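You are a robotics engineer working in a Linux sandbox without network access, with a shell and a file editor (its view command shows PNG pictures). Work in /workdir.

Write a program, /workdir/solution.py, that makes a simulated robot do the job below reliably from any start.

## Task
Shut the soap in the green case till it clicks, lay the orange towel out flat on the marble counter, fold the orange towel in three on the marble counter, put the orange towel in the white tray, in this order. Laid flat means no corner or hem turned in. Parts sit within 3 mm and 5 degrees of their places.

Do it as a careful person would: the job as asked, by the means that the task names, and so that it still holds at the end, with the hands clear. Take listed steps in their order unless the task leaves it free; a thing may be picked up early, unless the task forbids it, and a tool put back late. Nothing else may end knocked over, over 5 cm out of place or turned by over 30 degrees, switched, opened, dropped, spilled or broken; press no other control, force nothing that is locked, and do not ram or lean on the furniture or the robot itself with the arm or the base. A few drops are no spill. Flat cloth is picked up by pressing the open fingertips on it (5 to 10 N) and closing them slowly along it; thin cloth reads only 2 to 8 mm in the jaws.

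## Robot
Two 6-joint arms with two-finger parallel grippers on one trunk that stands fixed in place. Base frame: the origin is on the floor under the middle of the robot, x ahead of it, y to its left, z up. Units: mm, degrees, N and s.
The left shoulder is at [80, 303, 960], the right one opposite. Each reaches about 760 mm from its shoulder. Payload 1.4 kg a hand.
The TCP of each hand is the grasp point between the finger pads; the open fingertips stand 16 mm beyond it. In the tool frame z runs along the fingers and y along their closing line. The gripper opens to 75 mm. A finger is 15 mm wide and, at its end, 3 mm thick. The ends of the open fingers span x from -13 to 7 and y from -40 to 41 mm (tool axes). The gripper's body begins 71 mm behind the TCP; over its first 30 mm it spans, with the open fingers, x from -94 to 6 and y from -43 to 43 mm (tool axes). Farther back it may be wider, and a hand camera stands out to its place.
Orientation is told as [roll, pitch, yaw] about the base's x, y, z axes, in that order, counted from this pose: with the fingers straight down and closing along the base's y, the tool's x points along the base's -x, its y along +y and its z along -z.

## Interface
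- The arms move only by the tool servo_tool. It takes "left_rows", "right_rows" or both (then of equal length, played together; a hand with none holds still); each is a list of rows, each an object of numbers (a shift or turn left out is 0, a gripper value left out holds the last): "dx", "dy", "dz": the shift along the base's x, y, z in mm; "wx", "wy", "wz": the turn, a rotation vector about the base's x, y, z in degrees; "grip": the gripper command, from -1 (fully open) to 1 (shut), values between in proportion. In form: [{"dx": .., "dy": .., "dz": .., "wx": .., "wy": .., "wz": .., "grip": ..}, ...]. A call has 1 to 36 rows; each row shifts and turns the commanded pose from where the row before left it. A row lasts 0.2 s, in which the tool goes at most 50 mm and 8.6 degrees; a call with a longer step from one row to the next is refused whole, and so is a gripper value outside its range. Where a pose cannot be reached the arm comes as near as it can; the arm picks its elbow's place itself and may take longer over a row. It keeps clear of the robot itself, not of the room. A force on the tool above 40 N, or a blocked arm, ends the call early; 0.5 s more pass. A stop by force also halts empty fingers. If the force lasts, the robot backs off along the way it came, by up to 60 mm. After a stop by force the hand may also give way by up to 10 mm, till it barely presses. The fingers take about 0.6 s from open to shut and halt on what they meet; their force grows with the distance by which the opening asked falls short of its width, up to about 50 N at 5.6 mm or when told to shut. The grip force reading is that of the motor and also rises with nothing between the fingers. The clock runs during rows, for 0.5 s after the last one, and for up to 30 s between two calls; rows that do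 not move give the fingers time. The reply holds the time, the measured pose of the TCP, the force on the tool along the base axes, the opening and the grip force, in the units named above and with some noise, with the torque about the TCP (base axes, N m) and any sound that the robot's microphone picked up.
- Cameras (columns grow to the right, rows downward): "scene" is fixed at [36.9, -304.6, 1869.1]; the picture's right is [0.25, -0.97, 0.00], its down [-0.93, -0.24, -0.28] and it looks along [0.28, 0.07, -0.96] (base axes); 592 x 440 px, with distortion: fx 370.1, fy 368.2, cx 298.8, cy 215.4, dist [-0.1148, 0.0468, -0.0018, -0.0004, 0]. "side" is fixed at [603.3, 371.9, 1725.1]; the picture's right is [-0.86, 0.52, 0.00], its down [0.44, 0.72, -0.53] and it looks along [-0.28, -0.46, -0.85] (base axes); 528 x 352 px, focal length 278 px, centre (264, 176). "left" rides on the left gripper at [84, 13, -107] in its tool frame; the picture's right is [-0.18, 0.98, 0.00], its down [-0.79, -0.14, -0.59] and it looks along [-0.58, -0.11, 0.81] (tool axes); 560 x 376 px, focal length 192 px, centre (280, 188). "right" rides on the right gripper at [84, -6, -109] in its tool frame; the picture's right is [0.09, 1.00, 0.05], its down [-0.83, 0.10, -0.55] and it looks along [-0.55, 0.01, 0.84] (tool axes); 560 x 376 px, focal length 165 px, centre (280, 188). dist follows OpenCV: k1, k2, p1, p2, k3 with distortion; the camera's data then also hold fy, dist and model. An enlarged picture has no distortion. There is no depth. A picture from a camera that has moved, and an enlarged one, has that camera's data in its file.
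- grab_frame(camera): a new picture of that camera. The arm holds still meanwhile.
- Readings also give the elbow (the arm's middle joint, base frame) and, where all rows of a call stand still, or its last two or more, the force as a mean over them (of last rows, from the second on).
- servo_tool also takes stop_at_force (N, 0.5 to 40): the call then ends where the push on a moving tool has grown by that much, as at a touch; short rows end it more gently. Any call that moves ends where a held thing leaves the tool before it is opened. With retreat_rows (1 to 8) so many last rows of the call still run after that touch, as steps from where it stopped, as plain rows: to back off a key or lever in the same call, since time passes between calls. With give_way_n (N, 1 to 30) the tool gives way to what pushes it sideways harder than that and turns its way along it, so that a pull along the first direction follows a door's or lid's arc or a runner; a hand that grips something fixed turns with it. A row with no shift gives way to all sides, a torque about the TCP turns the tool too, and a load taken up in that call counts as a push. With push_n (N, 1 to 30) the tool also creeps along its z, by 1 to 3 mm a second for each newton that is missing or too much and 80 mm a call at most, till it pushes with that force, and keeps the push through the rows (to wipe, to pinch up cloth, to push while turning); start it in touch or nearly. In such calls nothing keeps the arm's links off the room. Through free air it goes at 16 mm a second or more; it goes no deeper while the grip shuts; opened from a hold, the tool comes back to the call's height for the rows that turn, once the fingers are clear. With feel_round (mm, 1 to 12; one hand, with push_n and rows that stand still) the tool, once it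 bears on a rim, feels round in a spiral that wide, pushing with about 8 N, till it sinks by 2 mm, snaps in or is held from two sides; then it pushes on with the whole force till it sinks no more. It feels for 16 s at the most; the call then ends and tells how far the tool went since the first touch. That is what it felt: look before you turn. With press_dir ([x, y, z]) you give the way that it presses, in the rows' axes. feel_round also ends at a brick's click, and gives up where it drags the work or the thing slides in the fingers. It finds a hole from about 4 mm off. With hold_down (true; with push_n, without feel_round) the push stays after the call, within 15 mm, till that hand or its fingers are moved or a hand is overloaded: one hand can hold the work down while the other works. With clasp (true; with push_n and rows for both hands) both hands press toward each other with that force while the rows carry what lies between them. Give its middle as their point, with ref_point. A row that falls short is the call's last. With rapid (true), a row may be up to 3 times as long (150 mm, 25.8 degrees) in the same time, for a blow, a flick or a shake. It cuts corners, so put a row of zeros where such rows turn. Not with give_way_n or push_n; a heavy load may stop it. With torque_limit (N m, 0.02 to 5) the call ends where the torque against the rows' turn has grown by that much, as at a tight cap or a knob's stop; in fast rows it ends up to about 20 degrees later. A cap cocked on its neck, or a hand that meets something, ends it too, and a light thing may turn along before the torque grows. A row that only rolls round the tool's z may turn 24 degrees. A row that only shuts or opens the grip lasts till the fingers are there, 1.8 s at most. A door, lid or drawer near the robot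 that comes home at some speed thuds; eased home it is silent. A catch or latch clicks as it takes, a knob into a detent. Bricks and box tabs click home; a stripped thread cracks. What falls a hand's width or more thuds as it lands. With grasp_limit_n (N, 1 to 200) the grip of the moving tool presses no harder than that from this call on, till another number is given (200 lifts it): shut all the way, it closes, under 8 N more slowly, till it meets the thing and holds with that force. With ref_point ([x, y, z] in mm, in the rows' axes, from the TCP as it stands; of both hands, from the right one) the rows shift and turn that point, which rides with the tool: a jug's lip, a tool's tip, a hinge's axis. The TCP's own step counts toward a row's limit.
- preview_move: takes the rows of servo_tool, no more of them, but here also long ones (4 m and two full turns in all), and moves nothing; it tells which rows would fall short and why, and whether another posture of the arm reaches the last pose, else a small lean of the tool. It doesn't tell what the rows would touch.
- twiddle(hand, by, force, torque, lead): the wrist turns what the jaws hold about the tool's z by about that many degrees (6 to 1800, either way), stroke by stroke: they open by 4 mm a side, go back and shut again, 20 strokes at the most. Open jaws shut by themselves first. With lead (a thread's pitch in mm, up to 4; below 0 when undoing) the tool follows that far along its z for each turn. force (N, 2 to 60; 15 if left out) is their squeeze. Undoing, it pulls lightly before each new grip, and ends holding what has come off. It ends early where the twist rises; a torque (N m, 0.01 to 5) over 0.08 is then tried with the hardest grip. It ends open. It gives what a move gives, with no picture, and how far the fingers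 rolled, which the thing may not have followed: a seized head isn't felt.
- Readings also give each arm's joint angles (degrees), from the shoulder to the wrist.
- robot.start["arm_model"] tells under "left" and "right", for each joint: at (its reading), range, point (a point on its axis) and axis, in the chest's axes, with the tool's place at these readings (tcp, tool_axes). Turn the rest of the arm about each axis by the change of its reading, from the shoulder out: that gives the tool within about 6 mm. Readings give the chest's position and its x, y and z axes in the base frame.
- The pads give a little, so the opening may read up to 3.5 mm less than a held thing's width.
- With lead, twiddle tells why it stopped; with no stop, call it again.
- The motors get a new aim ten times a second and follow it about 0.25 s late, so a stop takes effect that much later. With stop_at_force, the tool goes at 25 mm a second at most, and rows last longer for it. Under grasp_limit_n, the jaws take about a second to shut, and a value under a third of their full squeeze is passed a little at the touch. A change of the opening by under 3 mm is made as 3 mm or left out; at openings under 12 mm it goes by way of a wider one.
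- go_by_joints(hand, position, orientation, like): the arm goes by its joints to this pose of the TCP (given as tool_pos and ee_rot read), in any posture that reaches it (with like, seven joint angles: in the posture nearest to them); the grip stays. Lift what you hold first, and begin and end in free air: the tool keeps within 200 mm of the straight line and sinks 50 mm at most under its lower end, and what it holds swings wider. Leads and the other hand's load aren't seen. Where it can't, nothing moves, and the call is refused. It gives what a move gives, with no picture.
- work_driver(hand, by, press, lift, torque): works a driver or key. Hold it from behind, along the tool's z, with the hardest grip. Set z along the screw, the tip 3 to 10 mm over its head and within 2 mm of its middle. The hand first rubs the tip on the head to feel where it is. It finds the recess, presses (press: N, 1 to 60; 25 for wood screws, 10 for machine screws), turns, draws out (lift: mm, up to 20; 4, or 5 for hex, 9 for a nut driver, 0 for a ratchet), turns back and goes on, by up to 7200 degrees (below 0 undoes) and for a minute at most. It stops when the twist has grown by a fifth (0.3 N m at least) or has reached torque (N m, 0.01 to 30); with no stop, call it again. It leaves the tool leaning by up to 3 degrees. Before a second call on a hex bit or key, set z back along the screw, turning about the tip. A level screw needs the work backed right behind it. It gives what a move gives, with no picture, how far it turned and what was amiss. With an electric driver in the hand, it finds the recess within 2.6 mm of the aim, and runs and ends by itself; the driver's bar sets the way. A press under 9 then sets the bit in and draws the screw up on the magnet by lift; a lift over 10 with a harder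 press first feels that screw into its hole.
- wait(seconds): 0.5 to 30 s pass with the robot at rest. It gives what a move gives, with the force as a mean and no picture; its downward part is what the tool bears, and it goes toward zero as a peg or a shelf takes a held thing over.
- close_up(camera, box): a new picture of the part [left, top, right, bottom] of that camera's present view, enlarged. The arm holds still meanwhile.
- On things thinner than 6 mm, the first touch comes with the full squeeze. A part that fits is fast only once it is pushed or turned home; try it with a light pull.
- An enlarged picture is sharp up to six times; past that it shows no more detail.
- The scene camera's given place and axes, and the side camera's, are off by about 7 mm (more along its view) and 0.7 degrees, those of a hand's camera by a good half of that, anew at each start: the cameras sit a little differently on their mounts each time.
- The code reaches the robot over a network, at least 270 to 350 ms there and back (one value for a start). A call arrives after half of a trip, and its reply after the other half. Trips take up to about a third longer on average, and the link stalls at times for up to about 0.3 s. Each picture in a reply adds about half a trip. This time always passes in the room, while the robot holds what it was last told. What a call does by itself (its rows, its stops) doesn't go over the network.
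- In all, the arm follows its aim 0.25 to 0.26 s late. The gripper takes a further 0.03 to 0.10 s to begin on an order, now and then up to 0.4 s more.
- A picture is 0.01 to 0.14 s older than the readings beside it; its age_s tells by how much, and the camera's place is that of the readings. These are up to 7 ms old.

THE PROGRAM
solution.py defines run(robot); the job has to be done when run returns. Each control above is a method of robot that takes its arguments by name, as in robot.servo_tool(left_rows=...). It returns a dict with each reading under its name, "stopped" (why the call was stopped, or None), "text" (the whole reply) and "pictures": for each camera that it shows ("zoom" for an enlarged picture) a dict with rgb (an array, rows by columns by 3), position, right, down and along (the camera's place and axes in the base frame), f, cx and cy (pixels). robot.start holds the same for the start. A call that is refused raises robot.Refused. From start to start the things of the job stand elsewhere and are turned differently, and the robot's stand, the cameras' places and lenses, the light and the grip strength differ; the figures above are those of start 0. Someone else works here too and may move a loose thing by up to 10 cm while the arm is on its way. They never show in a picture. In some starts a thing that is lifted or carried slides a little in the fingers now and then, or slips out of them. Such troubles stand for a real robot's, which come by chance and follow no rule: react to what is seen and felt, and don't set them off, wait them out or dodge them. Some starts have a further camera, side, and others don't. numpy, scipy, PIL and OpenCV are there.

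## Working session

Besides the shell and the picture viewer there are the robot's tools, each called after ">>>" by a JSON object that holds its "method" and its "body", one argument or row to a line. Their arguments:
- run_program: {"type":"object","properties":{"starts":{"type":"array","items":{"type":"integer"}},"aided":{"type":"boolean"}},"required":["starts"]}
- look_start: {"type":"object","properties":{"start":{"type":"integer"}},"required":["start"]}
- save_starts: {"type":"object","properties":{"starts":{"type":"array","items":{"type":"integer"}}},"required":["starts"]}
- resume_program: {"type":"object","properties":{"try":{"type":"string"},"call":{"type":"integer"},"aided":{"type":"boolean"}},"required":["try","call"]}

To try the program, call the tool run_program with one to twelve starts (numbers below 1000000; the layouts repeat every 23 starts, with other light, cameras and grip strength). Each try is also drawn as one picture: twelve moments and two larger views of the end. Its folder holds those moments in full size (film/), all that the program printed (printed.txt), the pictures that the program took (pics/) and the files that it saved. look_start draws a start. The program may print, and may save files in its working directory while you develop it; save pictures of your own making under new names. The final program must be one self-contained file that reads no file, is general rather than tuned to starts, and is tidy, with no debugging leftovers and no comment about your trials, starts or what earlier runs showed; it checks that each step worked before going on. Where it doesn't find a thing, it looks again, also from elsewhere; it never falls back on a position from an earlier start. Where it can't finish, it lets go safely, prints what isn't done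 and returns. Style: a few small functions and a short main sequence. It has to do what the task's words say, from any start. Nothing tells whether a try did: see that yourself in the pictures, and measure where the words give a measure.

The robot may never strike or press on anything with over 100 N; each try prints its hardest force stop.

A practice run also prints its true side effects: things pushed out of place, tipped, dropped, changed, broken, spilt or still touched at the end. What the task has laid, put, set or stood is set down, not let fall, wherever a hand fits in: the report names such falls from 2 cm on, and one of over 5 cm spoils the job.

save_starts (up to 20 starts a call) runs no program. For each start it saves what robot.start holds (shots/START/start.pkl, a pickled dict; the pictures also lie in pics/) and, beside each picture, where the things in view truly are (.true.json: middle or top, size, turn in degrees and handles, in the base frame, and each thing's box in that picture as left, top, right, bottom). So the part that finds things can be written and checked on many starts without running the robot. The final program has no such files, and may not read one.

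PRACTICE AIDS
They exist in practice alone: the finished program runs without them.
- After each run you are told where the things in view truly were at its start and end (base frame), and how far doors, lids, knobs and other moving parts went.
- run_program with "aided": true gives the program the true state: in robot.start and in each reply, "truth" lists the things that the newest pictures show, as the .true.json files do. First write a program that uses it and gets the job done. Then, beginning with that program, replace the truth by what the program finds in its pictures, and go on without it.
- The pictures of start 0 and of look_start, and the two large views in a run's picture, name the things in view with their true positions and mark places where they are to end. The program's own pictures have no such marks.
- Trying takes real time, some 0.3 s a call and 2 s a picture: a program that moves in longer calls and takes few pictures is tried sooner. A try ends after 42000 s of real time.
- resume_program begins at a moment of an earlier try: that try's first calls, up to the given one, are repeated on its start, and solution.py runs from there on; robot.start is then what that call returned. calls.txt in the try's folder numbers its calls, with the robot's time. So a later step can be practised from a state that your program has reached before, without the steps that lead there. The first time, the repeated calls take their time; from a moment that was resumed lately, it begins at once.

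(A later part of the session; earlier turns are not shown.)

>>> {"method": "resume_program", "body": {
  "try": "102_start165",
  "call": 320,
  "aided": true
}}

```text
start 165: the program ran to its end; ended at 987 s after 228 calls; force stops 0; side effects: none; picture: runs/110_start165/film.png
truly, at the start (base frame, mm): green soap case middle [467.0, 38.0, 778.0], turned -2.0 degrees; small soap cake middle [349.0, 50.0, 780.0], turned -125.0 degrees; soap case lid middle [543.0, 27.0, 779.0], turned 173.0 degrees; orange towel middle [483.0, -499.0, 782.0], its own corners [[427.0, -421.0, 766.0], [563.0, -478.0, 766.0], [616.0, -478.0, 804.0], [408.0, -588.0, 766.0]], 31% lying open; marble counter top [431.0, 62.0, 763.0], turned -84.0 degrees; white tray top [434.0, 235.0, 767.0], turned 8.0 degrees; white tray middle [434.0, 235.0, 775.0], turned 8.0 degrees; blue face flannel middle [565.0, 466.0, 768.0], its own corners [[544.0, 375.0, 766.0], [545.0, 376.0, 771.0], [515.0, 541.0, 771.0], [511.0, 540.0, 766.0]], 56% lying open; tablet counting tray middle [613.0, -292.0, 768.0], turned -84.0 degrees; soap board middle [462.0, 40.0, 766.0], turned -2.0 degrees; comb middle [640.0, 284.0, 765.0], turned -79.0 degrees; water jug middle [636.0, 627.0, 830.0], turned 26.0 degrees; medicine cup middle [629.0, -451.0, 783.0], turned 6.0 degrees; crusher lever middle [676.0, 7.0, 907.0], turned to 80.0 degrees (shut 0.0, open 80.0); tablet crusher middle [666.0, -65.0, 796.0], turned -7.0 degrees; denture tablet middle [493.0, 728.0, 769.0], turned 6.0 degrees
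truly, at the end (base frame, mm): green soap case middle [336.0, 56.0, 778.0], turned 53.0 degrees; small soap cake middle [336.0, 56.0, 784.0], turned 52.0 degrees; soap case lid middle [336.0, 56.0, 791.0], turned -127.0 degrees; orange towel middle [483.0, -499.0, 782.0], its own corners [[427.0, -421.0, 766.0], [563.0, -478.0, 766.0], [616.0, -478.0, 804.0], [408.0, -588.0, 766.0]], 31% lying open; marble counter top [431.0, 62.0, 763.0], turned -84.0 degrees; white tray top [434.0, 235.0, 767.0], turned 8.0 degrees; soap board middle [400.0, 46.0, 766.0], turned -4.0 degrees; white tray middle [434.0, 235.0, 775.0], turned 8.0 degrees; crusher lever middle [676.0, 7.0, 907.0], turned to 80.0 degrees (shut 0.0, open 80.0); tablet crusher middle [666.0, -65.0, 796.0], turned -7.0 degrees; top tablet drawer middle [442.0, 279.0, 581.0], slid to 0.0 (shut 0.0, open 380.0); top hearing drawer middle [484.0, -149.0, 581.0], slid to 0.0 (shut 0.0, open 380.0); comb middle [640.0, 284.0, 765.0], turned -79.0 degrees; left hearing aid middle [731.0, 134.0, 772.0], turned -52.0 degrees; hearing aid dish middle [745.0, 116.0, 770.0], turned -52.0 degrees; right hearing aid middle [759.0, 98.0, 772.0], turned -52.0 degrees
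truly, parts that move: crusher lever turns from 0 (shut) to 80 (open) degrees: 80 at the start, 80 to 80 on the way, 80 at the end; top hearing drawer slides from 0 (shut) to 380 (open) mm: 0 at the start, 0 to 0 on the way, 0 at the end; sunday lid turns from 0 (shut) to 115 (open) degrees: -0 at the start, -0 to -0 on the way, -0 at the end; monday lid turns from 0 (shut) to 115 (open) degrees: -0 at the start, -0 to -0 on the way, -0 at the end; tuesday lid turns from 0 (shut) to 115 (open) degrees: -0 at the start, -0 to -0 on the way, -0 at the end; wednesday lid turns from 0 (shut) to 115 (open) degrees: -0 at the start, -0 to -0 on the way, -0 at the end; top tablet drawer slides from 0 (shut) to 380 (open) mm: 0 at the start, 0 to 0 on the way, 0 at the end
topple ([594, 15, 777], 6)
put_soap_in ([594, 15, 777], 6)
put_soap_in ([594, 15, 777], 6)
move_part ([594, 15, 777], 6)
slide_part ([499, 12, 778], 7)
put_lid_on ([465, -4, 779], 0)
put_lid_on ([336, 56, 791], 0)
click
```

```bash
cd /workdir && ls && wc -l src/* && cat src/f_soap.py
```

```text
build_090.py
build_095.py
build_102.py
dev
pics
runs
shots
solution.py
src
src_bak1
src_bak2
src_bak3
src_bak4
src_bak5
src_bak6
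src_bak7
src_bak8
src_bak9
start0
v
      0 src/__pycache__
    228 src/a_arm.py
    218 src/b_see.py
    232 src/c_counter.py
    429 src/d_towel.py
    176 src/e_fold.py
    476 src/f_soap.py
     50 src/g_main.py
      6 src/head.txt
   1815 totalwc: src/__pycache__: Is a directory
```

```bash
cd /workdir && cat src/head.txt src/a_arm.py src/g_main.py
```

```text
"""Shuts the soap in its case, lays the towel out flat, folds it in three and puts it in the tray.

Things are found in top views made from the scene camera's pictures. Each hand learns where its fingertips
are in those views by matching the marble's veins in its own camera, and the counter's height by touch.
Lengths are in mm, angles in degrees and forces in N.
"""
from collections import namedtuple
from itertools import product

import cv2
import numpy as np
from scipy import ndimage, optimize
from scipy.spatial.transform import Rotation
from hooks import DBG

UP = np.array([0.0, 0.0, 1.0])
DOWN = np.diag([-1.0, 1.0, -1.0])            # tool axes with the fingers straight down
TIP = 16.0                                   # the fingertips stand this far beyond the TCP
UPPER_ARM, FOREARM, WRIST, ELBOW_KINK = 264.0, 252.2, 74.0, 13.76
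WRIST_TO_TIP = np.array([44.0, 0.0, 166.3 + TIP])
LOW = np.array([-140.0, -80.0, 30.0, -84.0, -84.0, -114.0])     # usable joint ranges
HIGH = np.array([140.0, 112.0, 165.0, 85.0, 84.0, 114.0])
HAND_BULK = np.array([[-35.0, 0, -67], [97, 0, -153]])          # its body and its camera, from the fingertips
TRUNK_EDGE = np.array([[121.0, -396, 833], [121, 396, 833]])    # the front of the plate that bears the arms
FRICTION = np.array([0.41, 0.8, 0.6, 0.55, 0.5, 0.38])          # how far each joint trails its command
BACKLASH = np.array([0.13, 0, 0, 0, 0, 0])                      # the part of this that its reading does not show
STIFFNESS = np.array([24.0, 24.0, 24.0, 12.0, 12.0, 12.0])      # N mm per degree squared


class Failed(Exception):
    """A step could not be done."""


# ---------------------------------------------------------------- geometry and arms

def rot(vector):
    return Rotation.from_rotvec(vector, degrees=True).as_matrix()


def rotvec(matrix):
    return Rotation.from_matrix(matrix).as_rotvec(degrees=True)


def unit(vector):
    return np.asarray(vector, float) / max(np.linalg.norm(vector), 1e-9)


def heading(vector):
    return np.degrees(np.arctan2(vector[1], vector[0]))


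def toward(degrees):
    return np.array([np.cos(np.radians(degrees)), np.sin(np.radians(degrees)), 0.0])


def wrapped(degrees, period=360):
    return (degrees + period / 2) % period - period / 2


def tool_axes(yaw, lean=0.0, lean_heading=None):
    """Fingers down and turned by yaw, then leaning so that they point toward lean_heading (or yaw)."""
    return rot(toward((yaw if lean_heading is None else lean_heading) - 90) * lean) @ rot(UP * yaw) @ DOWN


def arm_joints(tip, axes):
    """Joint angles that put the fingertips at tip, counted from the arm's root."""
    wrist = tip - axes @ WRIST_TO_TIP
    local = rot(-UP * heading(wrist)) @ axes
    pitch, swing = np.arctan2(local[0, 2], -local[2, 2]), np.arcsin(np.clip(local[1, 2], -1, 1))
    out, up = np.hypot(*wrist[:2]) - 20 - WRIST * np.sin(pitch), wrist[2] + WRIST * np.cos(pitch)
    bend = np.arccos(np.clip((out**2 + up**2 - UPPER_ARM**2 - FOREARM**2) / (2 * UPPER_ARM * FOREARM), -1, 0.965))
    shoulder = np.arctan2(out, up) - np.arctan2(FOREARM * np.sin(bend), UPPER_ARM + FOREARM * np.cos(bend))
    shoulder, bend, pitch, swing = np.degrees([shoulder, bend, pitch, swing])
    roll = heading((rot([-swing, 0, 0]) @ rot([0, pitch, 0]) @ local @ DOWN)[:, 0])
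    elbow = bend + ELBOW_KINK
    return np.array([heading(wrist), shoulder, elbow, 180 - pitch - shoulder - elbow, swing, roll])


def arm_pose(joints):
    """Place of the fingertips, counted from the arm's root, and the tool's axes."""
    turn, shoulder, elbow, wrist, swing, roll = joints
    angles = np.radians([shoulder, shoulder + elbow - ELBOW_KINK, shoulder + elbow + wrist])
    links = np.array([UPPER_ARM, FOREARM, WRIST])
    axes = rot(UP * turn) @ rot([0, shoulder + elbow + wrist - 180, 0]) @ rot([swing, 0, 0]) @ rot(UP * roll) @ DOWN
    return toward(turn) * (20 + links @ np.sin(angles)) + UP * (links @ np.cos(angles)) + axes @ WRIST_TO_TIP, axes


def grip_row(width):
    return {"grip": float(np.clip(1 - width / 37.5, -1, 1))}


class Arm:
    """One arm. Its poses are those of the fingertips; its moves make up for the friction in its joints."""

    def __init__(self, robot, side):
        self.robot, self.side, self.reply, self.heard = robot, side, robot.start, ""
        self.root = np.array([60.0, 300.0 if side == "left" else -300.0, 960.0])
        self.error = np.zeros(9)                             # of the joint readings and of the root's place
        self.doubt = np.diag([1.0, 1, 1, 2, 2, 3, 12, 12, 12])**2
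        self.lead = np.zeros(6)
        self.resync()

    def resync(self):
        """Takes the pose at which the arm has come to rest as its goal."""
        self.aim, self.goal, (self.bias, self.strain) = self.posture(), self.pose(), np.zeros((2, 6))
        self.sent = arm_pose(self.aim + self.lead)

    def recheck(self):
        """In free air, starts afresh from the present pose if that is not where the arm was sent."""
        if np.abs(self.aim + self.bias - self.posture()).max() > 2:
            self.resync()

    def reading(self, reply=None):
        reply = reply or self.reply
        axes = Rotation.from_euler("xyz", reply[self.side + "_ee_rot"], degrees=True).as_matrix() @ DOWN
        return reply[self.side + "_tool_pos"] + TIP * axes[:, 2] - self.root, axes

    def posture(self):
        return arm_joints(*self.reading()) - BACKLASH * self.lead / FRICTION

    def pose(self):
        return self.forward(self.posture())

    def width(self):
        return self.reply[self.side + "_gripper_width"]

    def joints(self, tip, axes):
        return arm_joints(tip - self.root - self.error[6:], axes) - self.error[:6]

    def forward(self, joints):
        tip, axes = arm_pose(joints + self.error[:6])
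        return tip + self.root + self.error[6:], axes

    def correct(self, tip, axes, noise):
        """Learns from the pose at which the tool is seen to be, by one step of a Kalman filter."""
        joints = self.posture()

        def miss(change):
            place, turn = self.forward(joints + change[:6])
            return np.r_[place + change[6:] - tip, rotvec(turn @ axes.T)]

        slope = np.array([miss(change) - miss(-change) for change in np.eye(9)]).T / 2
        doubt = self.doubt + np.diag([0.1] * 6 + [2.0] * 3)**2
        gain = doubt @ slope.T @ np.linalg.inv(slope @ doubt @ slope.T + np.diag([noise] * 3 + [0.4 * noise] * 3)**2)
        self.error -= gain @ miss(np.zeros(9))
        self.doubt = doubt - gain @ slope @ doubt
        self.goal = self.forward(self.aim)

    def room(self, tip, axes):
        """How much more than the robot demands the hand's body and camera keep from the trunk and the upper arm."""
        joints = self.joints(tip, axes)
        tip, axes = arm_pose(joints)
        points = self.root + tip + HAND_BULK @ axes.T
        gaps = np.linalg.norm(points - np.clip(points, *TRUNK_EDGE), axis=1) - [120, 75]
        camera = (points[1] - self.root - 20 * toward(joints[0])) @ rot(UP * joints[0]) @ rot([0, joints[1], 0])
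        return min(*gaps, np.linalg.norm(camera - max(camera[2], 0) * UP) - 72)

    def slack(self, tip, axes):
        """Degrees left to the nearest joint limit, or room left to the trunk; negative out of reach."""
        joints = self.joints(tip, axes)
        return min((joints - LOW).min(), (HIGH - joints).min(), self.room(tip, axes))

    def rows_to(self, joints):
        tip, axes = arm_pose(np.clip(joints + self.lead + self.bias + self.strain, LOW - 1, HIGH + 1))
        step = np.r_[tip - self.sent[0] - TIP * (axes - self.sent[1])[:, 2], rotvec(axes @ self.sent[1].T)]
        count = int(max(np.linalg.norm(step[:3]) / 49, np.linalg.norm(step[3:]) / 8.5)) + 1
        self.sent = tip, axes
        return [dict(zip(("dx", "dy", "dz", "wx", "wy", "wz"), map(float, step / count)))] * count

    def through(self, postures):
        """Rows that take the joints through these postures."""
        rows = []
        for joints in np.clip(postures, LOW, HIGH):
            self.lead = np.clip(self.lead + 8 * (joints - self.aim), -FRICTION, FRICTION)
            self.aim = joints
            rows += self.rows_to(joints)
        self.goal = self.forward(self.aim)
        return rows

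    def line(self, tip, axes=None, speed=200.0):
        """Rows for a straight move from the last goal."""
        shift, change = tip - self.goal[0], self.joints(tip, self.goal[1] if axes is None else axes) - self.aim
        count = int(max(np.linalg.norm(shift) / (0.2 * speed), np.abs(change).max() / 7)) + 1
        return self.through([self.joints(self.goal[0] + shift * s, self.forward(self.aim + change * s)[1])
                             for s in np.arange(1, count + 1) / count])

    def bear_down(self, force):
        """Rows that make the fingertips press straight down with this force from now on."""
        levers = np.array([self.forward(self.aim + step)[0][2] for step in np.eye(6)]) - self.goal[0][2]
        self.strain = -force * levers / STIFFNESS
        return self.rows_to(self.aim)

    def swing_to(self, joints):
        """Rows for a move by the joints, for long ways through free air."""
        count = int(np.max(np.abs(joints - self.aim) / [6, 6, 6, 7, 7, 7.5])) + 1
        return self.through(np.linspace(self.aim, joints, count + 1)[1:])

    def play(self, rows, **options):
        return together([self], [rows], **options)

    def move(self, tip, axes=None, speed=200.0):
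        return self.play(self.line(tip, axes, speed))

    def settle(self, within, tries=6):
        """Nudges the joints until the tool reads as being at its goal; tells whether nothing has stopped it."""
        for _ in range(tries):
            if np.linalg.norm(self.pose()[0] - self.goal[0]) < within:
                break
            error = self.aim - self.posture()
            lagging = error * self.lead > 0
            self.bias = np.clip(self.bias + np.where(lagging, 0.8, 0.3) * error, -1.5, 1.5)
            self.lead = np.where(np.abs(error) > 0.1, np.sign(error) * FRICTION * np.where(lagging, 1, .8), self.lead)
            if not self.play(self.rows_to(self.aim) + [{}]):
                return False
        return True


def together(arms, row_lists, **options):
    """Runs rows on these arms at once; tells whether they ran to their end."""
    count = max(map(len, row_lists))
    for first in range(0, count, 36):
        rows = {arm.side + "_rows": (rows + [{}] * count)[first:min(first + 36, count)]
                for arm, rows in zip(arms, row_lists)}
        reply = arms[0].robot.servo_tool(**rows, **options)
        for arm in arms:
            arm.reply, arm.heard = reply, arm.heard + (reply.get("heard") or "")
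        if "out of reach" in reply["text"]:
            DBG("stopped", reply, rows)
        if reply["stopped"] or "out of reach" in reply["text"] and "short by 0.0 mm" not in reply["text"]:
            DBG("stopped", reply)
            for arm in arms:
                arm.resync()
            return False
    return True
from f_soap import *


# ---------------------------------------------------------------- the job

def calibrate(counter, hand):
    """Calibrates a hand over the nearest bare spot of the marble, or over another if that fails."""
    heap = counter.local(counter.view.cloth)[:, 1].max()
    side = min(max(counter.local(hand.root)[1], heap + 110), counter.end - 95)
    inward = np.sign(heap + counter.end - 2 * side)
    spots = [counter.at(depth, side + inward * step) for depth, step in ((70, 0), (100, 30), (50, 60))]
    if not any(hand.calibrate(counter, spot) for spot in spots):
        raise Failed(f"the {hand.side} hand does not find its bearings")
    park([hand])


def stow_towel(counter, hands):
    """Lays the towel flat, folds it and puts it in the tray, starting over where it comes undone."""
    counter.find_room()
    for _ in range(DBG("rounds", 4)):
        lay_out(counter, hands)
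        if fold_in_three(counter, hands) and put_in_tray(counter, hands):
            return
    raise Failed("the towel does not stay folded")


def give_up(hands):
    """Sets down whatever the hands hold, opens them and takes them away."""
    for hand in hands:
        hand.resync()
    holding = [hand for hand in hands if hand.width() > 2 and hand.reply[hand.side + "_grasp_force"] > 5]
    if holding:
        carry(holding, [np.r_[hand.goal[0][:2], LEVEL + 10] for hand in holding], speed=60)
        together(holding, [[grip_row(75)]] * len(holding))
    park(hands)


def run(robot):
    hands = Hand(robot, "left"), Hand(robot, "right")
    left_to_do = ["shutting the soap in its case", "laying the towel flat, folding it and putting it in the tray"]
    try:
        counter = Counter(robot, hands)
        for hand in hands:
            calibrate(counter, hand)
        for step in (shut_soap, stow_towel):
            step(counter, hands)
            print("Done:", left_to_do.pop(0))
    except (Failed, robot.Refused) as reason:
        print(f"Stopped: {reason}. Not done: {'; '.join(left_to_do)}.")
        give_up(hands)
```

```bash
cd /workdir && cat src/f_soap.py
```

```text
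from e_fold import *


# ---------------------------------------------------------------- the soap and its case

Shape = namedtuple("Shape", "size radius profile")           # the profile lists heights and insets of the wall
Part = namedtuple("Part", "shape foot axes")                 # its x axis runs along its length
Transfer = namedtuple("Transfer", "flaw hand hold part place")   # the hold is the fingertips' pose in the part's axes
SOAP = Shape((62, 36, 22), 5, ((0, 5), (1.5, 1.5), (5, 0), (17, 0), (20.6, 1.3), (22, 4.5)))
CASE = Shape((84, 56, 18), 8.1, ((0, 3.4), (1.5, 1), (5, 0), (10.3, 0), (18, 3.9)))
LID = Shape((84, 56, 20), 7.2, ((0, 0.9), (3.4, 0), (15.6, 0), (18.7, 1.4), (20, 4.8)))
LID_ON_EDGE = Shape((84, 20, 56), 5, ((0, 0), (56, 0)))
BOARD = Shape((240, 110, 6), 5, ((0, 0), (6, 0)))


def surface(shape):
    """Points on the rounded corners of a shape, counted from the middle of its foot."""
    ways = np.array([toward(quarter + angle) for quarter in range(0, 360, 90) for angle in (1, 30, 60, 89)])
    centres = np.sign(ways) * (np.array(shape.size) / 2 - shape.radius)
    return np.concatenate([centres + (shape.radius - inset) * ways + height * UP for height, inset in shape.profile])


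def placed(part, points=None):
    """Points given in the part's own axes, or else its surface, in the base frame."""
    return part.foot + (surface(part.shape) if points is None else points) @ part.axes.T


def contour(camera, part, cover):
    """Points of the part, in its own axes, along its outline where the cover leaves it free; and its normals there."""
    pixels = project(camera, placed(part))
    hull = cv2.convexHull(np.float32(pixels), returnPoints=False)[:, 0]
    hull = np.r_[hull, hull[0]]
    sides = np.diff(pixels[hull], axis=0)
    run = np.r_[0, np.cumsum(np.linalg.norm(sides, axis=1))]
    marks = (np.arange(200) + 0.5) / 200 * run[-1]
    normals = (sides[:, ::-1] * [1, -1] / np.diff(run)[:, None])[np.searchsorted(run, marks) - 1]
    points = np.column_stack([np.interp(marks, run, values) for values in surface(part.shape)[hull].T])
    if cover is None:
        return points, normals
    hull = cv2.convexHull(np.float32(project(camera, placed(cover))))
    inside = np.array([cv2.pointPolygonTest(hull, pixel, True) for pixel in project(camera, placed(part, points))])
    free = inside <= max(-5, np.sort(inside)[10])
    return points[free], normals[free]


def edge_strength(tones, pixels, normals, sigma):
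    """How surely, from 0 to 1, the tones drop at these pixels along the normals."""
    smooth = blur(tones, sigma)
    steps = (sample(smooth, pixels - sigma * normals) - sample(smooth, pixels + sigma * normals)).clip(0).sum(-1)
    return steps / (steps + 0.05)


def refine(camera, guess, cover=None, search=20):
    """The part moved till its outline fits the picture; None if it is not about there."""
    red, green, blue = np.moveaxis(np.log(camera["rgb"] + 6.0), -1, 0)
    tones = np.dstack([green, -green, red - blue, blue - red] if guess.shape is SOAP else [(green - red) / 5] * 2)
    scale, middle = camera["f"] / ((guess.foot - camera["position"]) @ camera["along"]), guess.shape.size[2] / 2

    def moved(change):
        return raised(shifted(guess, *change[:2], middle)._replace(axes=guess.axes @ rot(change[3:])), -middle)

    def drawn(change):
        return project(camera, placed(moved(change), points * (1 + change[2] / 100)))

    def misses(change):
        return np.sum((drawn(change) - edges) * normals, 1)[seen] / scale

    (points, normals), steps = contour(camera, guess, cover), np.linspace(-search, search, 27)
    shifts = np.array(list(product(steps, steps, [0])))
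    strengths = edge_strength(tones, project(camera, placed(guess, points + shifts[:, None])), normals, 0.9 * scale)
    change = np.r_[shifts[strengths.mean(1).argmax()], 0, 0, 0]
    stiffness = np.array([0, 0, 0.1, 3, 3, 0] if cover else [0, 0, 0.1, 0.08, 0.08, 0])
    for search in (5, 3, 2):
        (points, normals), offsets = contour(camera, moved(change), cover), np.arange(-search, search, 0.1)[:, None]
        pixels = drawn(change) + scale * offsets[:, None] * normals
        strengths = edge_strength(tones, pixels, normals, 1.3) * (1 - 0.02 * np.abs(offsets))
        edges, seen = pixels[strengths.argmax(0), np.arange(len(points))], strengths.max(0) > 0.25
        change = optimize.least_squares(lambda c: np.r_[misses(c), np.tile(c * stiffness, 10)], change,
                                        loss="cauchy", f_scale=search / 4).x
    share = np.sum(np.abs(misses(change)) < 1.2) / len(points)
    DBG("fit", camera, guess, cover, change, drawn(change), edges, seen, scale, share)
    part, ray = moved(change), guess.foot - camera["position"]
    nearer = ray * change[2] / 100 / (1 + (ray[2] / 200)**2)
    return part._replace(foot=part.foot - nearer) if share > 0.5 and abs(change[2]) < 10 else None


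def find_part(view, fill, shape, level, least=0.026):
    """The part of this shape whose rim at this level fits a top view best; or None. And the pixels it takes."""
    score, middle, yaw = find_oblong(view, fill, shape.size, np.arange(-90, 90, 3))
    part = Part(shape, middle, rot(UP * yaw))
    DBG("say", "  |", "part", "%.3f" % score)
    if score < least:
        return None, np.zeros_like(view.seen)
    return part._replace(foot=view.lowered(middle, level)), covers(part, view.points, 0)


def find_parts(counter, view):
    """The board, the soap, the case and the lid in a top view, with None for those that do not show."""
    bright, red, yellow = shades(view.rgb, view.seen)
    relief, level = blur(np.abs(blur(bright, 1) - blur(bright, 3)), 1), counter.origin[2]
    over = counter.behind_edge(view)
    green = over & (red < -0.15) & (yellow > -0.05)
    cream = over & (bright > -0.3) & (np.abs(red + yellow - 0.1) < 0.25) & (red > -0.1)
    soap, soapy = find_part(view, cream / (1 + (relief / 0.03)**2), SOAP, level + 24)
    wood = np.where(grown(green | soapy, 2), 0.7, np.clip(16 * (red + yellow) * over - 2, -2, 1))
    (board, _), parts = find_part(view, wood, BOARD, level + 4, 0.012), {SOAP: soap}
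    for _ in range(2):
        whole = ndimage.binary_fill_holes(green | grown(soapy, 3) & grown(green, 8))
        part, inside = find_part(view, whole, LID, level + 15)
        if part and whole[inside].mean() > 0.75:
            shape, green = CASE if relief[grown(inside, -5)].mean() > 0.018 else LID, green & ~grown(inside, 2)
            parts.setdefault(shape, part._replace(shape=shape))
    if LID not in parts:
        parts[LID], _ = find_part(view, green, LID_ON_EDGE, level + 60, 0.04)
    for part in filter(None, parts.values()):
        part.foot[2] = level + BOARD.size[2] * (min(2 * overlap(part, board), 1)**0.4 if board else 1)
    DBG("parts", counter, view, parts, board)
    return board, parts[SOAP], parts.get(CASE), parts.get(LID)


def overlap(part, board):
    """The share of the part's foot that lies over the board."""
    return covers(board, placed(part, np.mgrid[-4.5:5, -4.5:5, :1].reshape(3, -1).T / 9.5 * part.shape.size), 0).mean()


def turned(part, degrees):
    return part._replace(axes=part.axes @ rot(UP * degrees))


def shifted(part, *shift):
    return part._replace(foot=placed(part, np.array(shift)))


def raised(part, height):
    return shifted(part, 0, 0, height)


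def levelled(part):
    middle = part.shape.size[2] / 2
    return raised(raised(part, middle)._replace(axes=rot(UP * heading(part.axes[:, 0]))), -middle)


def covers(part, points, margin):
    """For each point, whether it lies over the part's outline grown by this margin."""
    return np.all((np.abs((points - part.foot) @ part.axes) < np.array(part.shape.size) / 2 + margin)[..., :2], -1)


def reach_for(hand, part, hold, margin=1):
    """The pose in which the hand has this hold on the part, and how far both must tilt outward for the reach."""
    for tilt in range(0, 16, 3):
        axes = rot(toward(heading(part.foot - hand.root) - 90) * tilt) @ part.axes
        tip, axes = part.foot + axes @ hold[0], axes @ hold[1]
        if all(hand.slack(tip + rise * UP, axes) > margin for rise in (-8, 55)):
            break
    return tip, axes, tilt


def plan_transfer(hands, part, place, height=6, awkward=False):
    """A hand and a hold at this height with which it reaches both, each turned end for end to suit it; or None.

    An awkward hold, askew and more tilted, reaches farther."""
    options = []
    for hand, lean, skew in product(hands, range(-10, 31, 5), (0, -20, 20) if awkward else [0]):
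        hold = UP * (height + abs(lean) / 12), tool_axes(skew, lean)
        tilts, turns = zip(*[min((reach_for(hand, turned(end, turn), hold, 3)[2], turn) for turn in (0, 180))
                             for end in (part, place)])
        if tilts[0] <= 6 + 6 * awkward and tilts[1] <= 3 * (part.shape is SOAP) + 6 * awkward:
            flaw = tilts[0] + 3 * tilts[1] + abs(lean - 5) / 5 + abs(skew) / 4
            options.append(Transfer(flaw, hand, hold, *map(turned, (part, place), turns)))
    return min(options, key=lambda option: option.flaw, default=None)


def inspect(hand, part, cover=None, search=20):
    """The part as the hand's camera shows it, or None if it is not about there."""
    tip, axes = hand.pose()
    return refine(hand.picture((placed(part) - tip) @ axes, 10 + search), part, cover, search)


def held(hand, hold, shape):
    tip, axes = hand.pose()
    return Part(shape, tip - axes @ hold[1].T @ hold[0], axes @ hold[1].T)


def seen_hold(hand, hold, shape):
    """The hold as the hand's camera shows it, for the part may slide in the fingers."""
    seen, (tip, axes) = inspect(hand, held(hand, hold, shape), search=8), hand.pose()
    return ((tip - seen.foot) @ seen.axes, seen.axes.T @ axes) if seen else hold


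def hover(hand, part, hold, height, within=np.inf):
    """Brings the hand so far above its hold on the part."""
    tip, axes, _ = reach_for(hand, part, hold)
    return hand.move(tip + height * UP, axes, 80) and hand.settle(within)


def release(hand, opening):
    """Opens the fingers and draws them up."""
    hand.play([grip_row(opening)] + hand.line(hand.goal[0] + 45 * UP, speed=70))
    hand.recheck()
    DBG("true", hand, "free")


def take(counter, plan, lift):
    """Grips the part and lifts it so far; returns the plan with the part as it lay and the true hold, or None."""
    _, hand, hold, part, _ = plan
    width, (tip, axes, _) = part.shape.size[1], reach_for(hand, part, hold)
    DBG("say", "take", plan.flaw, hand.side, rotvec(hold[1] @ DOWN)[1].round())
    skew = abs(hold[1][0, 1])
    hand.play([grip_row(width + 12 + 20 * skew)] + hand.travel(tip + 55 * UP, axes))
    hand.sight(counter.chart)
    part = inspect(hand, part)
    part = part and levelled(part)
    if part and hover(hand, part, hold, 22, 2) and hover(hand, part, hold, 0, 1.5):
        hand.play([grip_row(0)], grasp_limit_n=25)
        tip, axes = hand.pose()
        axes = part.axes.T @ axes
        got = (tip - part.foot) @ part.axes, rot(np.degrees(np.cross(axes[:, 1], hold[1][:, 1]))) @ axes
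        DBG("shut", hand)
        if abs(hand.width() - width) < 4 + 15 * skew and hover(hand, part, hold, lift):
            return plan._replace(part=part, hold=seen_hold(hand, got, part.shape))
    release(hand, width + 12)
    return None


def set_down(plan, place, lift):
    """Sets what the hand still holds down at a place."""
    if plan.hand.width() > 30 and hover(plan.hand, place, plan.hold, lift):
        hover(plan.hand, place, plan.hold, -2)
    release(plan.hand, max(plan.hand.width(), plan.part.shape.size[1]) + 12)


def move_part(counter, plan, lift):
    """Carries a part to its place, if there is a plan for that; tells whether the hand has got hold of it."""
    plan = plan and take(counter, plan, lift)
    if plan:
        set_down(plan, plan.place, lift)
    return bool(plan)


def bring(counter, plan, steps):
    """Carries the part over the case and lowers the fingertips by sight to these heights.

    Returns the case and how far the part is off its middle; or None and infinity."""
    plan = take(counter, plan, 46)
    if not plan:
        return None, np.inf
    _, hand, hold, part, case = plan
    for height, within in steps:
        for _ in range(4):
            gap = height + abs(5 * hold[1][2, 0]) - hold[0][2]
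            arrived = hover(hand, case, hold, gap, within)
            hold = seen_hold(hand, hold, SOAP) if arrived and part.shape is SOAP else hold
            load = held(hand, hold, part.shape)
            case = arrived and inspect(hand, case, load, gap / 2)
            if not case:
                hand.move(np.r_[hand.goal[0][:2], part.foot[2] + hold[0][2] + 46], speed=80)
                set_down(plan, part, 46)
                return None, np.inf
            miss = np.linalg.norm((load.foot - case.foot - gap * UP) * [1, 1, 0.5])
            if miss < within + 0.5:
                break
        DBG("true", hand, "down")
    return case, miss


def put_soap_in(counter, plan):
    """Lets the soap go with the fingertips just over the rim; tells whether it was well aimed."""
    hand, width, (case, miss) = plan.hand, SOAP.size[1], bring(counter, plan, ((54, 4), (36, 1.5), (23.5, 1)))
    if case:
        hand.play([grip_row(width + 5)] + hand.line(hand.goal[0] + 12 * UP, speed=40) + [{}, grip_row(width - 8)])
        release(hand, width + 5)
    return miss < 2.5


def square_up(hand, hold, case, extra):
    """Squeezes lid and case flush at their sides and pushes the lid's end flush, so that it drops over the lip."""
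    hand.play([grip_row(75)])
    hover(hand, case, hold, -1, 2)
    hand.play([grip_row(0)], grasp_limit_n=10)
    DBG("true", hand, "squeezed")
    release(hand, 72)
    hand.play([grip_row(20)])
    for along, height in ((-68, 45), (-68, 17), (extra - 45, 17), (-58, 19), (-58, 45)):
        hover(hand, shifted(case, along, 0, 0), hold, height, 3)
    DBG("true", hand, "pushed")


def press_home(hand, case):
    """Presses on the middle of the lid until it clicks: briefly at first, lest the soap creep off its place."""
    top = raised(case, 32).foot
    hand.play(hand.line(top + 18 * UP, speed=80) + hand.line(top, speed=40))
    for force, pause in ((18, 1), (24, 2), (30, 5)):
        if "snap" in hand.heard or not hand.play(hand.bear_down(force) + [{}] * pause + hand.bear_down(0)):
            break
    DBG("true", hand, force)
    hand.move(top + 50 * UP, speed=100)
    return "snap" in hand.heard


def put_lid_on(counter, plan, extra):
    """Lays the lid on, a little short, pushes it flush, so much extra, and presses it home; tells whether it clicks."""
    hand = plan.hand
    hand.heard, (case, _) = "", bring(counter, plan, ((54, 4), (30, 1)))
    if case:
        if not (hand.move(hand.goal[0] - 10 * UP - (4.5 + extra) * case.axes[:, 0], speed=40) and hand.settle(1.5, 3)):
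            release(hand, 75)
        DBG("true", hand, "down")
        square_up(hand, plan.hold, case, extra)
    return bool(case) and press_home(hand, shifted(case, 5, 0, 0))


def lies_inside(counter, soap, case, within):
    """Whether the soap lies flat and square in the case, within this distance of its middle."""
    if not covers(case, placed(soap), 0).all():
        return False
    pixels = project(counter.robot.start["pictures"]["scene"], placed(case))
    box = np.r_[pixels.min(0) - 15, pixels.max(0) + 15].tolist()
    camera = counter.robot.close_up(camera="scene", box=box)["pictures"]["zoom"]
    seat = raised(case, 4)._replace(shape=SOAP)
    case, soap = refine(camera, case, seat, 5), refine(camera, seat, None, 8)
    DBG("say", "seen", case and soap and np.r_[((levelled(soap).foot - case.foot) @ case.axes)[:2], rotvec(soap.axes @ case.axes.T)[2]])
    return bool(case and soap and np.linalg.norm((levelled(soap).foot - case.foot)[:2]) < within
                and abs(rotvec(soap.axes @ case.axes.T)[2]) < within + 2)


def on_board(board, part):
    return (part.foot - board.foot) @ board.axes


def slide_part(counter, hand, board, part, top, goal):
    """Slides a part to goal by pressing on it, where the board bears it, at this height over its foot."""
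    spot = top * UP
    if part.shape is LID and overlap(part, board) > 0.2:
        spot += placed(board, np.clip(on_board(board, part), [-112, -47, -9], [112, 47, 9])) - part.foot
    poise_to_slide(counter, hand, part.foot + spot, goal - part.foot, 20)
    part = inspect(hand, part)
    if part:
        slide(hand, levelled(part).foot + spot, (goal - part.foot) * [1, 1, 0], 7)


def is_free(part, others, margin):
    return not any(covers(a, placed(b), margin).any() for other in others for a, b in ((part, other), (other, part)))


def nearest_place(hand, board, part, others, beside=False):
    """The free place on the board, or beside it, that is nearest to the arm, with the part turned toward that."""
    lanes = [(-110, -4)] if beside else [(-16, 2), (0, 2), (16, 2)]
    feet = placed(board, np.array([(x, *lane) for x in range(-76, 77, 8) for lane in lanes]))
    places = (Part(part.shape, foot, rot(UP * heading(foot - hand.root)))
              for foot in sorted(feet, key=lambda foot: np.linalg.norm(foot - hand.root)))
    return next((place for place in places if is_free(place, others, 10)), part)


def slide_goal(board, part, others, beside):
    """How far the part can be slid toward the front: along the board or off its side, or round it if it lies off it."""
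    x, y, z = on_board(board, part)
    if overlap(part, board) > 0.15:
        x, y = (x - 20, -110) if beside else (-70, 0)
    else:
        x, y = (max(x - 100, -70), y) if y < -95 else (max(x - 50, 170), -110)
    feet = np.linspace(part.foot, shifted(board, x, y, z).foot, 25)
    blocked = (foot for foot, ahead in zip(feet, feet[1:]) if not is_free(part._replace(foot=ahead), others, 6))
    return next(blocked, feet[-1])


def fetch(counter, hands, board, part, parts, beside=False):
    """Carries a part to where it is easier to reach, or slides it nearer; tells whether either could be done."""
    others = [other for other in parts if not covers(part, other.foot, 0)]
    hand = nearest(hands, board.foot)
    height, top = {SOAP: (12, 22), CASE: (4, 6 if len(others) == 2 else 26), LID: (6, 20)}[part.shape]
    place, goal = nearest_place(hand, board, part, others, beside), slide_goal(board, part, others, beside)
    if np.linalg.norm(place.foot - part.foot) < 25 and abs(place.axes[:, 0] @ part.axes[:, 1]) < 0.45:
        return False
    can_slide = np.linalg.norm(goal - part.foot) > 20
    plan = plan_transfer(hands, part, place, height, not can_slide or part.shape is LID and overlap(part, board) < 0.75)
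    if not move_part(counter, plan, 32) and can_slide:
        park(hands)
        slide_part(counter, nearest(hands, part.foot), board, part, top, goal)
    return bool(plan or can_slide)


def bring_in_reach(counter, hands, board, part, parts):
    """Fetches the case, or clears the board for it, or fetches the part; tells whether any of this could be done."""
    soap, case, lid = parts
    moves = [(part, False), (part, True)] if plan_transfer(hands, case, case) else [(soap, True), (lid, True)]
    moves = [(case, False)] + [move for move in moves if not covers(case, move[0].foot, 0)]
    return any(fetch(counter, hands, board, thing, parts, beside) for thing, beside in moves)


def steady_case(counter, hands, board, soap, case):
    """Slides the case onto the board or off it if it teeters on its edge; tells whether it had to."""
    share, (x, y, _) = overlap(case, board), on_board(board, case)
    if 0 < share < 0.7:
        goal = (np.clip(x, -75, 75), 0) if share > 0.2 else (x + 15 * np.sign(x) * (abs(x) > 120), 1.2 * y)
        top = 26 if covers(case, soap.foot, 0) else 6
        slide_part(counter, nearest(hands, case.foot), board, case, top, shifted(board, *goal, 0).foot)
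    return 0 < share < 0.7


def make_room(counter, plan, board, case, lid):
    """Slides the case or the lid aside if it is in the way of the fingers; tells whether it had to."""
    part = plan.part
    fingers = part.foot + np.outer([1, -1], part.axes[:, 1]) * (part.shape.size[1] / 2 + 4)
    for other in (case, lid):
        if covers(other, fingers, 5).any() and not covers(other, part.foot, 0):
            moved, other = (lid, case) if part.shape is LID else (other, part)
            goal = moved.foot + 15 * unit(moved.foot - other.foot)
            slide_part(counter, plan.hand, board, moved, 20 if moved is lid else 6, goal)
            return True
    return False


def topple(counter, hand, lid):
    """Pushes a lid that stands on its edge over, against the way in which things are slid."""
    way = lid.axes[:, 1] * np.sign(lid.axes[:, 1] @ toward(counter.yaw + 30))
    start = lid.foot - 32 * way + 42 * UP
    poise_to_slide(counter, hand, start, 54 * way, 0)
    hand.play(hand.reach(start, speed=80) + hand.reach(start + 54 * way, speed=30) + hand.rise())


def take_lid_off(counter, hands, board, lid, old_place):
    """Takes a lid that has not clicked off the case, to where it lay before or to another free place."""
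    for place in (old_place, nearest_place(nearest(hands, board.foot), board, lid, [lid])):
        plan = plan_transfer(hands, raised(lid, 15), place, awkward=True)
        if plan:
            return move_part(counter, plan, 35)
    raise Failed("the lid is out of reach")


def look_for_soap(counter, hands, lid_moved):
    """The board, the soap, the case and the lid; the soap and the case are None while the lid covers them."""
    park(hands)
    for view in counter.views(counter.at(190, counter.end + 50, 15), 230):
        board, soap, case, lid = find_parts(counter, view)
        if board and lid and lid_moved and (case is None or covers(case, lid.foot, 0)):
            return board, None, None, lid
        if board and soap and case and lid:
            if covers(case, soap.foot, 0):
                soap.foot[2] = case.foot[2] + (4 if covers(case, placed(soap), -1).all() else 9)
            return board, soap, case, lid
    raise Failed("the soap, its case or its lid is not in sight")


def shut_soap(counter, hands):
    """Puts the soap into its case and presses the lid on until it clicks."""
    lid_place, inside = None, False
    for attempt in range(DBG("tries", 24)):
        board, soap, case, lid = look_for_soap(counter, hands, lid_place)
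        if lid.shape is LID_ON_EDGE:
            topple(counter, nearest(hands, lid.foot), lid)
            continue
        if not case:
            take_lid_off(counter, hands, board, lid, lid_place)
            inside = False
            continue
        if steady_case(counter, hands, board, soap, case):
            continue
        inside = inside and lies_inside(counter, soap, case, 2.5 + attempt / 10)
        part, height = (lid, 6) if inside else (soap, 15.5 if covers(case, soap.foot, 0) else 14)
        plan = plan_transfer(hands, part, case, height)
        wanting = not plan or inside and overlap(case, board) == 0
        if wanting and bring_in_reach(counter, hands, board, part, (soap, case, lid)):
            continue
        if not plan:
            raise Failed("the soap, its case or its lid is out of reach")
        if make_room(counter, plan, board, case, lid):
            continue
        if not inside:
            inside = put_soap_in(counter, plan)
        elif put_lid_on(counter, plan, 3 if lid_place else 0):
            return
        else:
            lid_place = lid
    raise Failed("the lid does not click shut")
```

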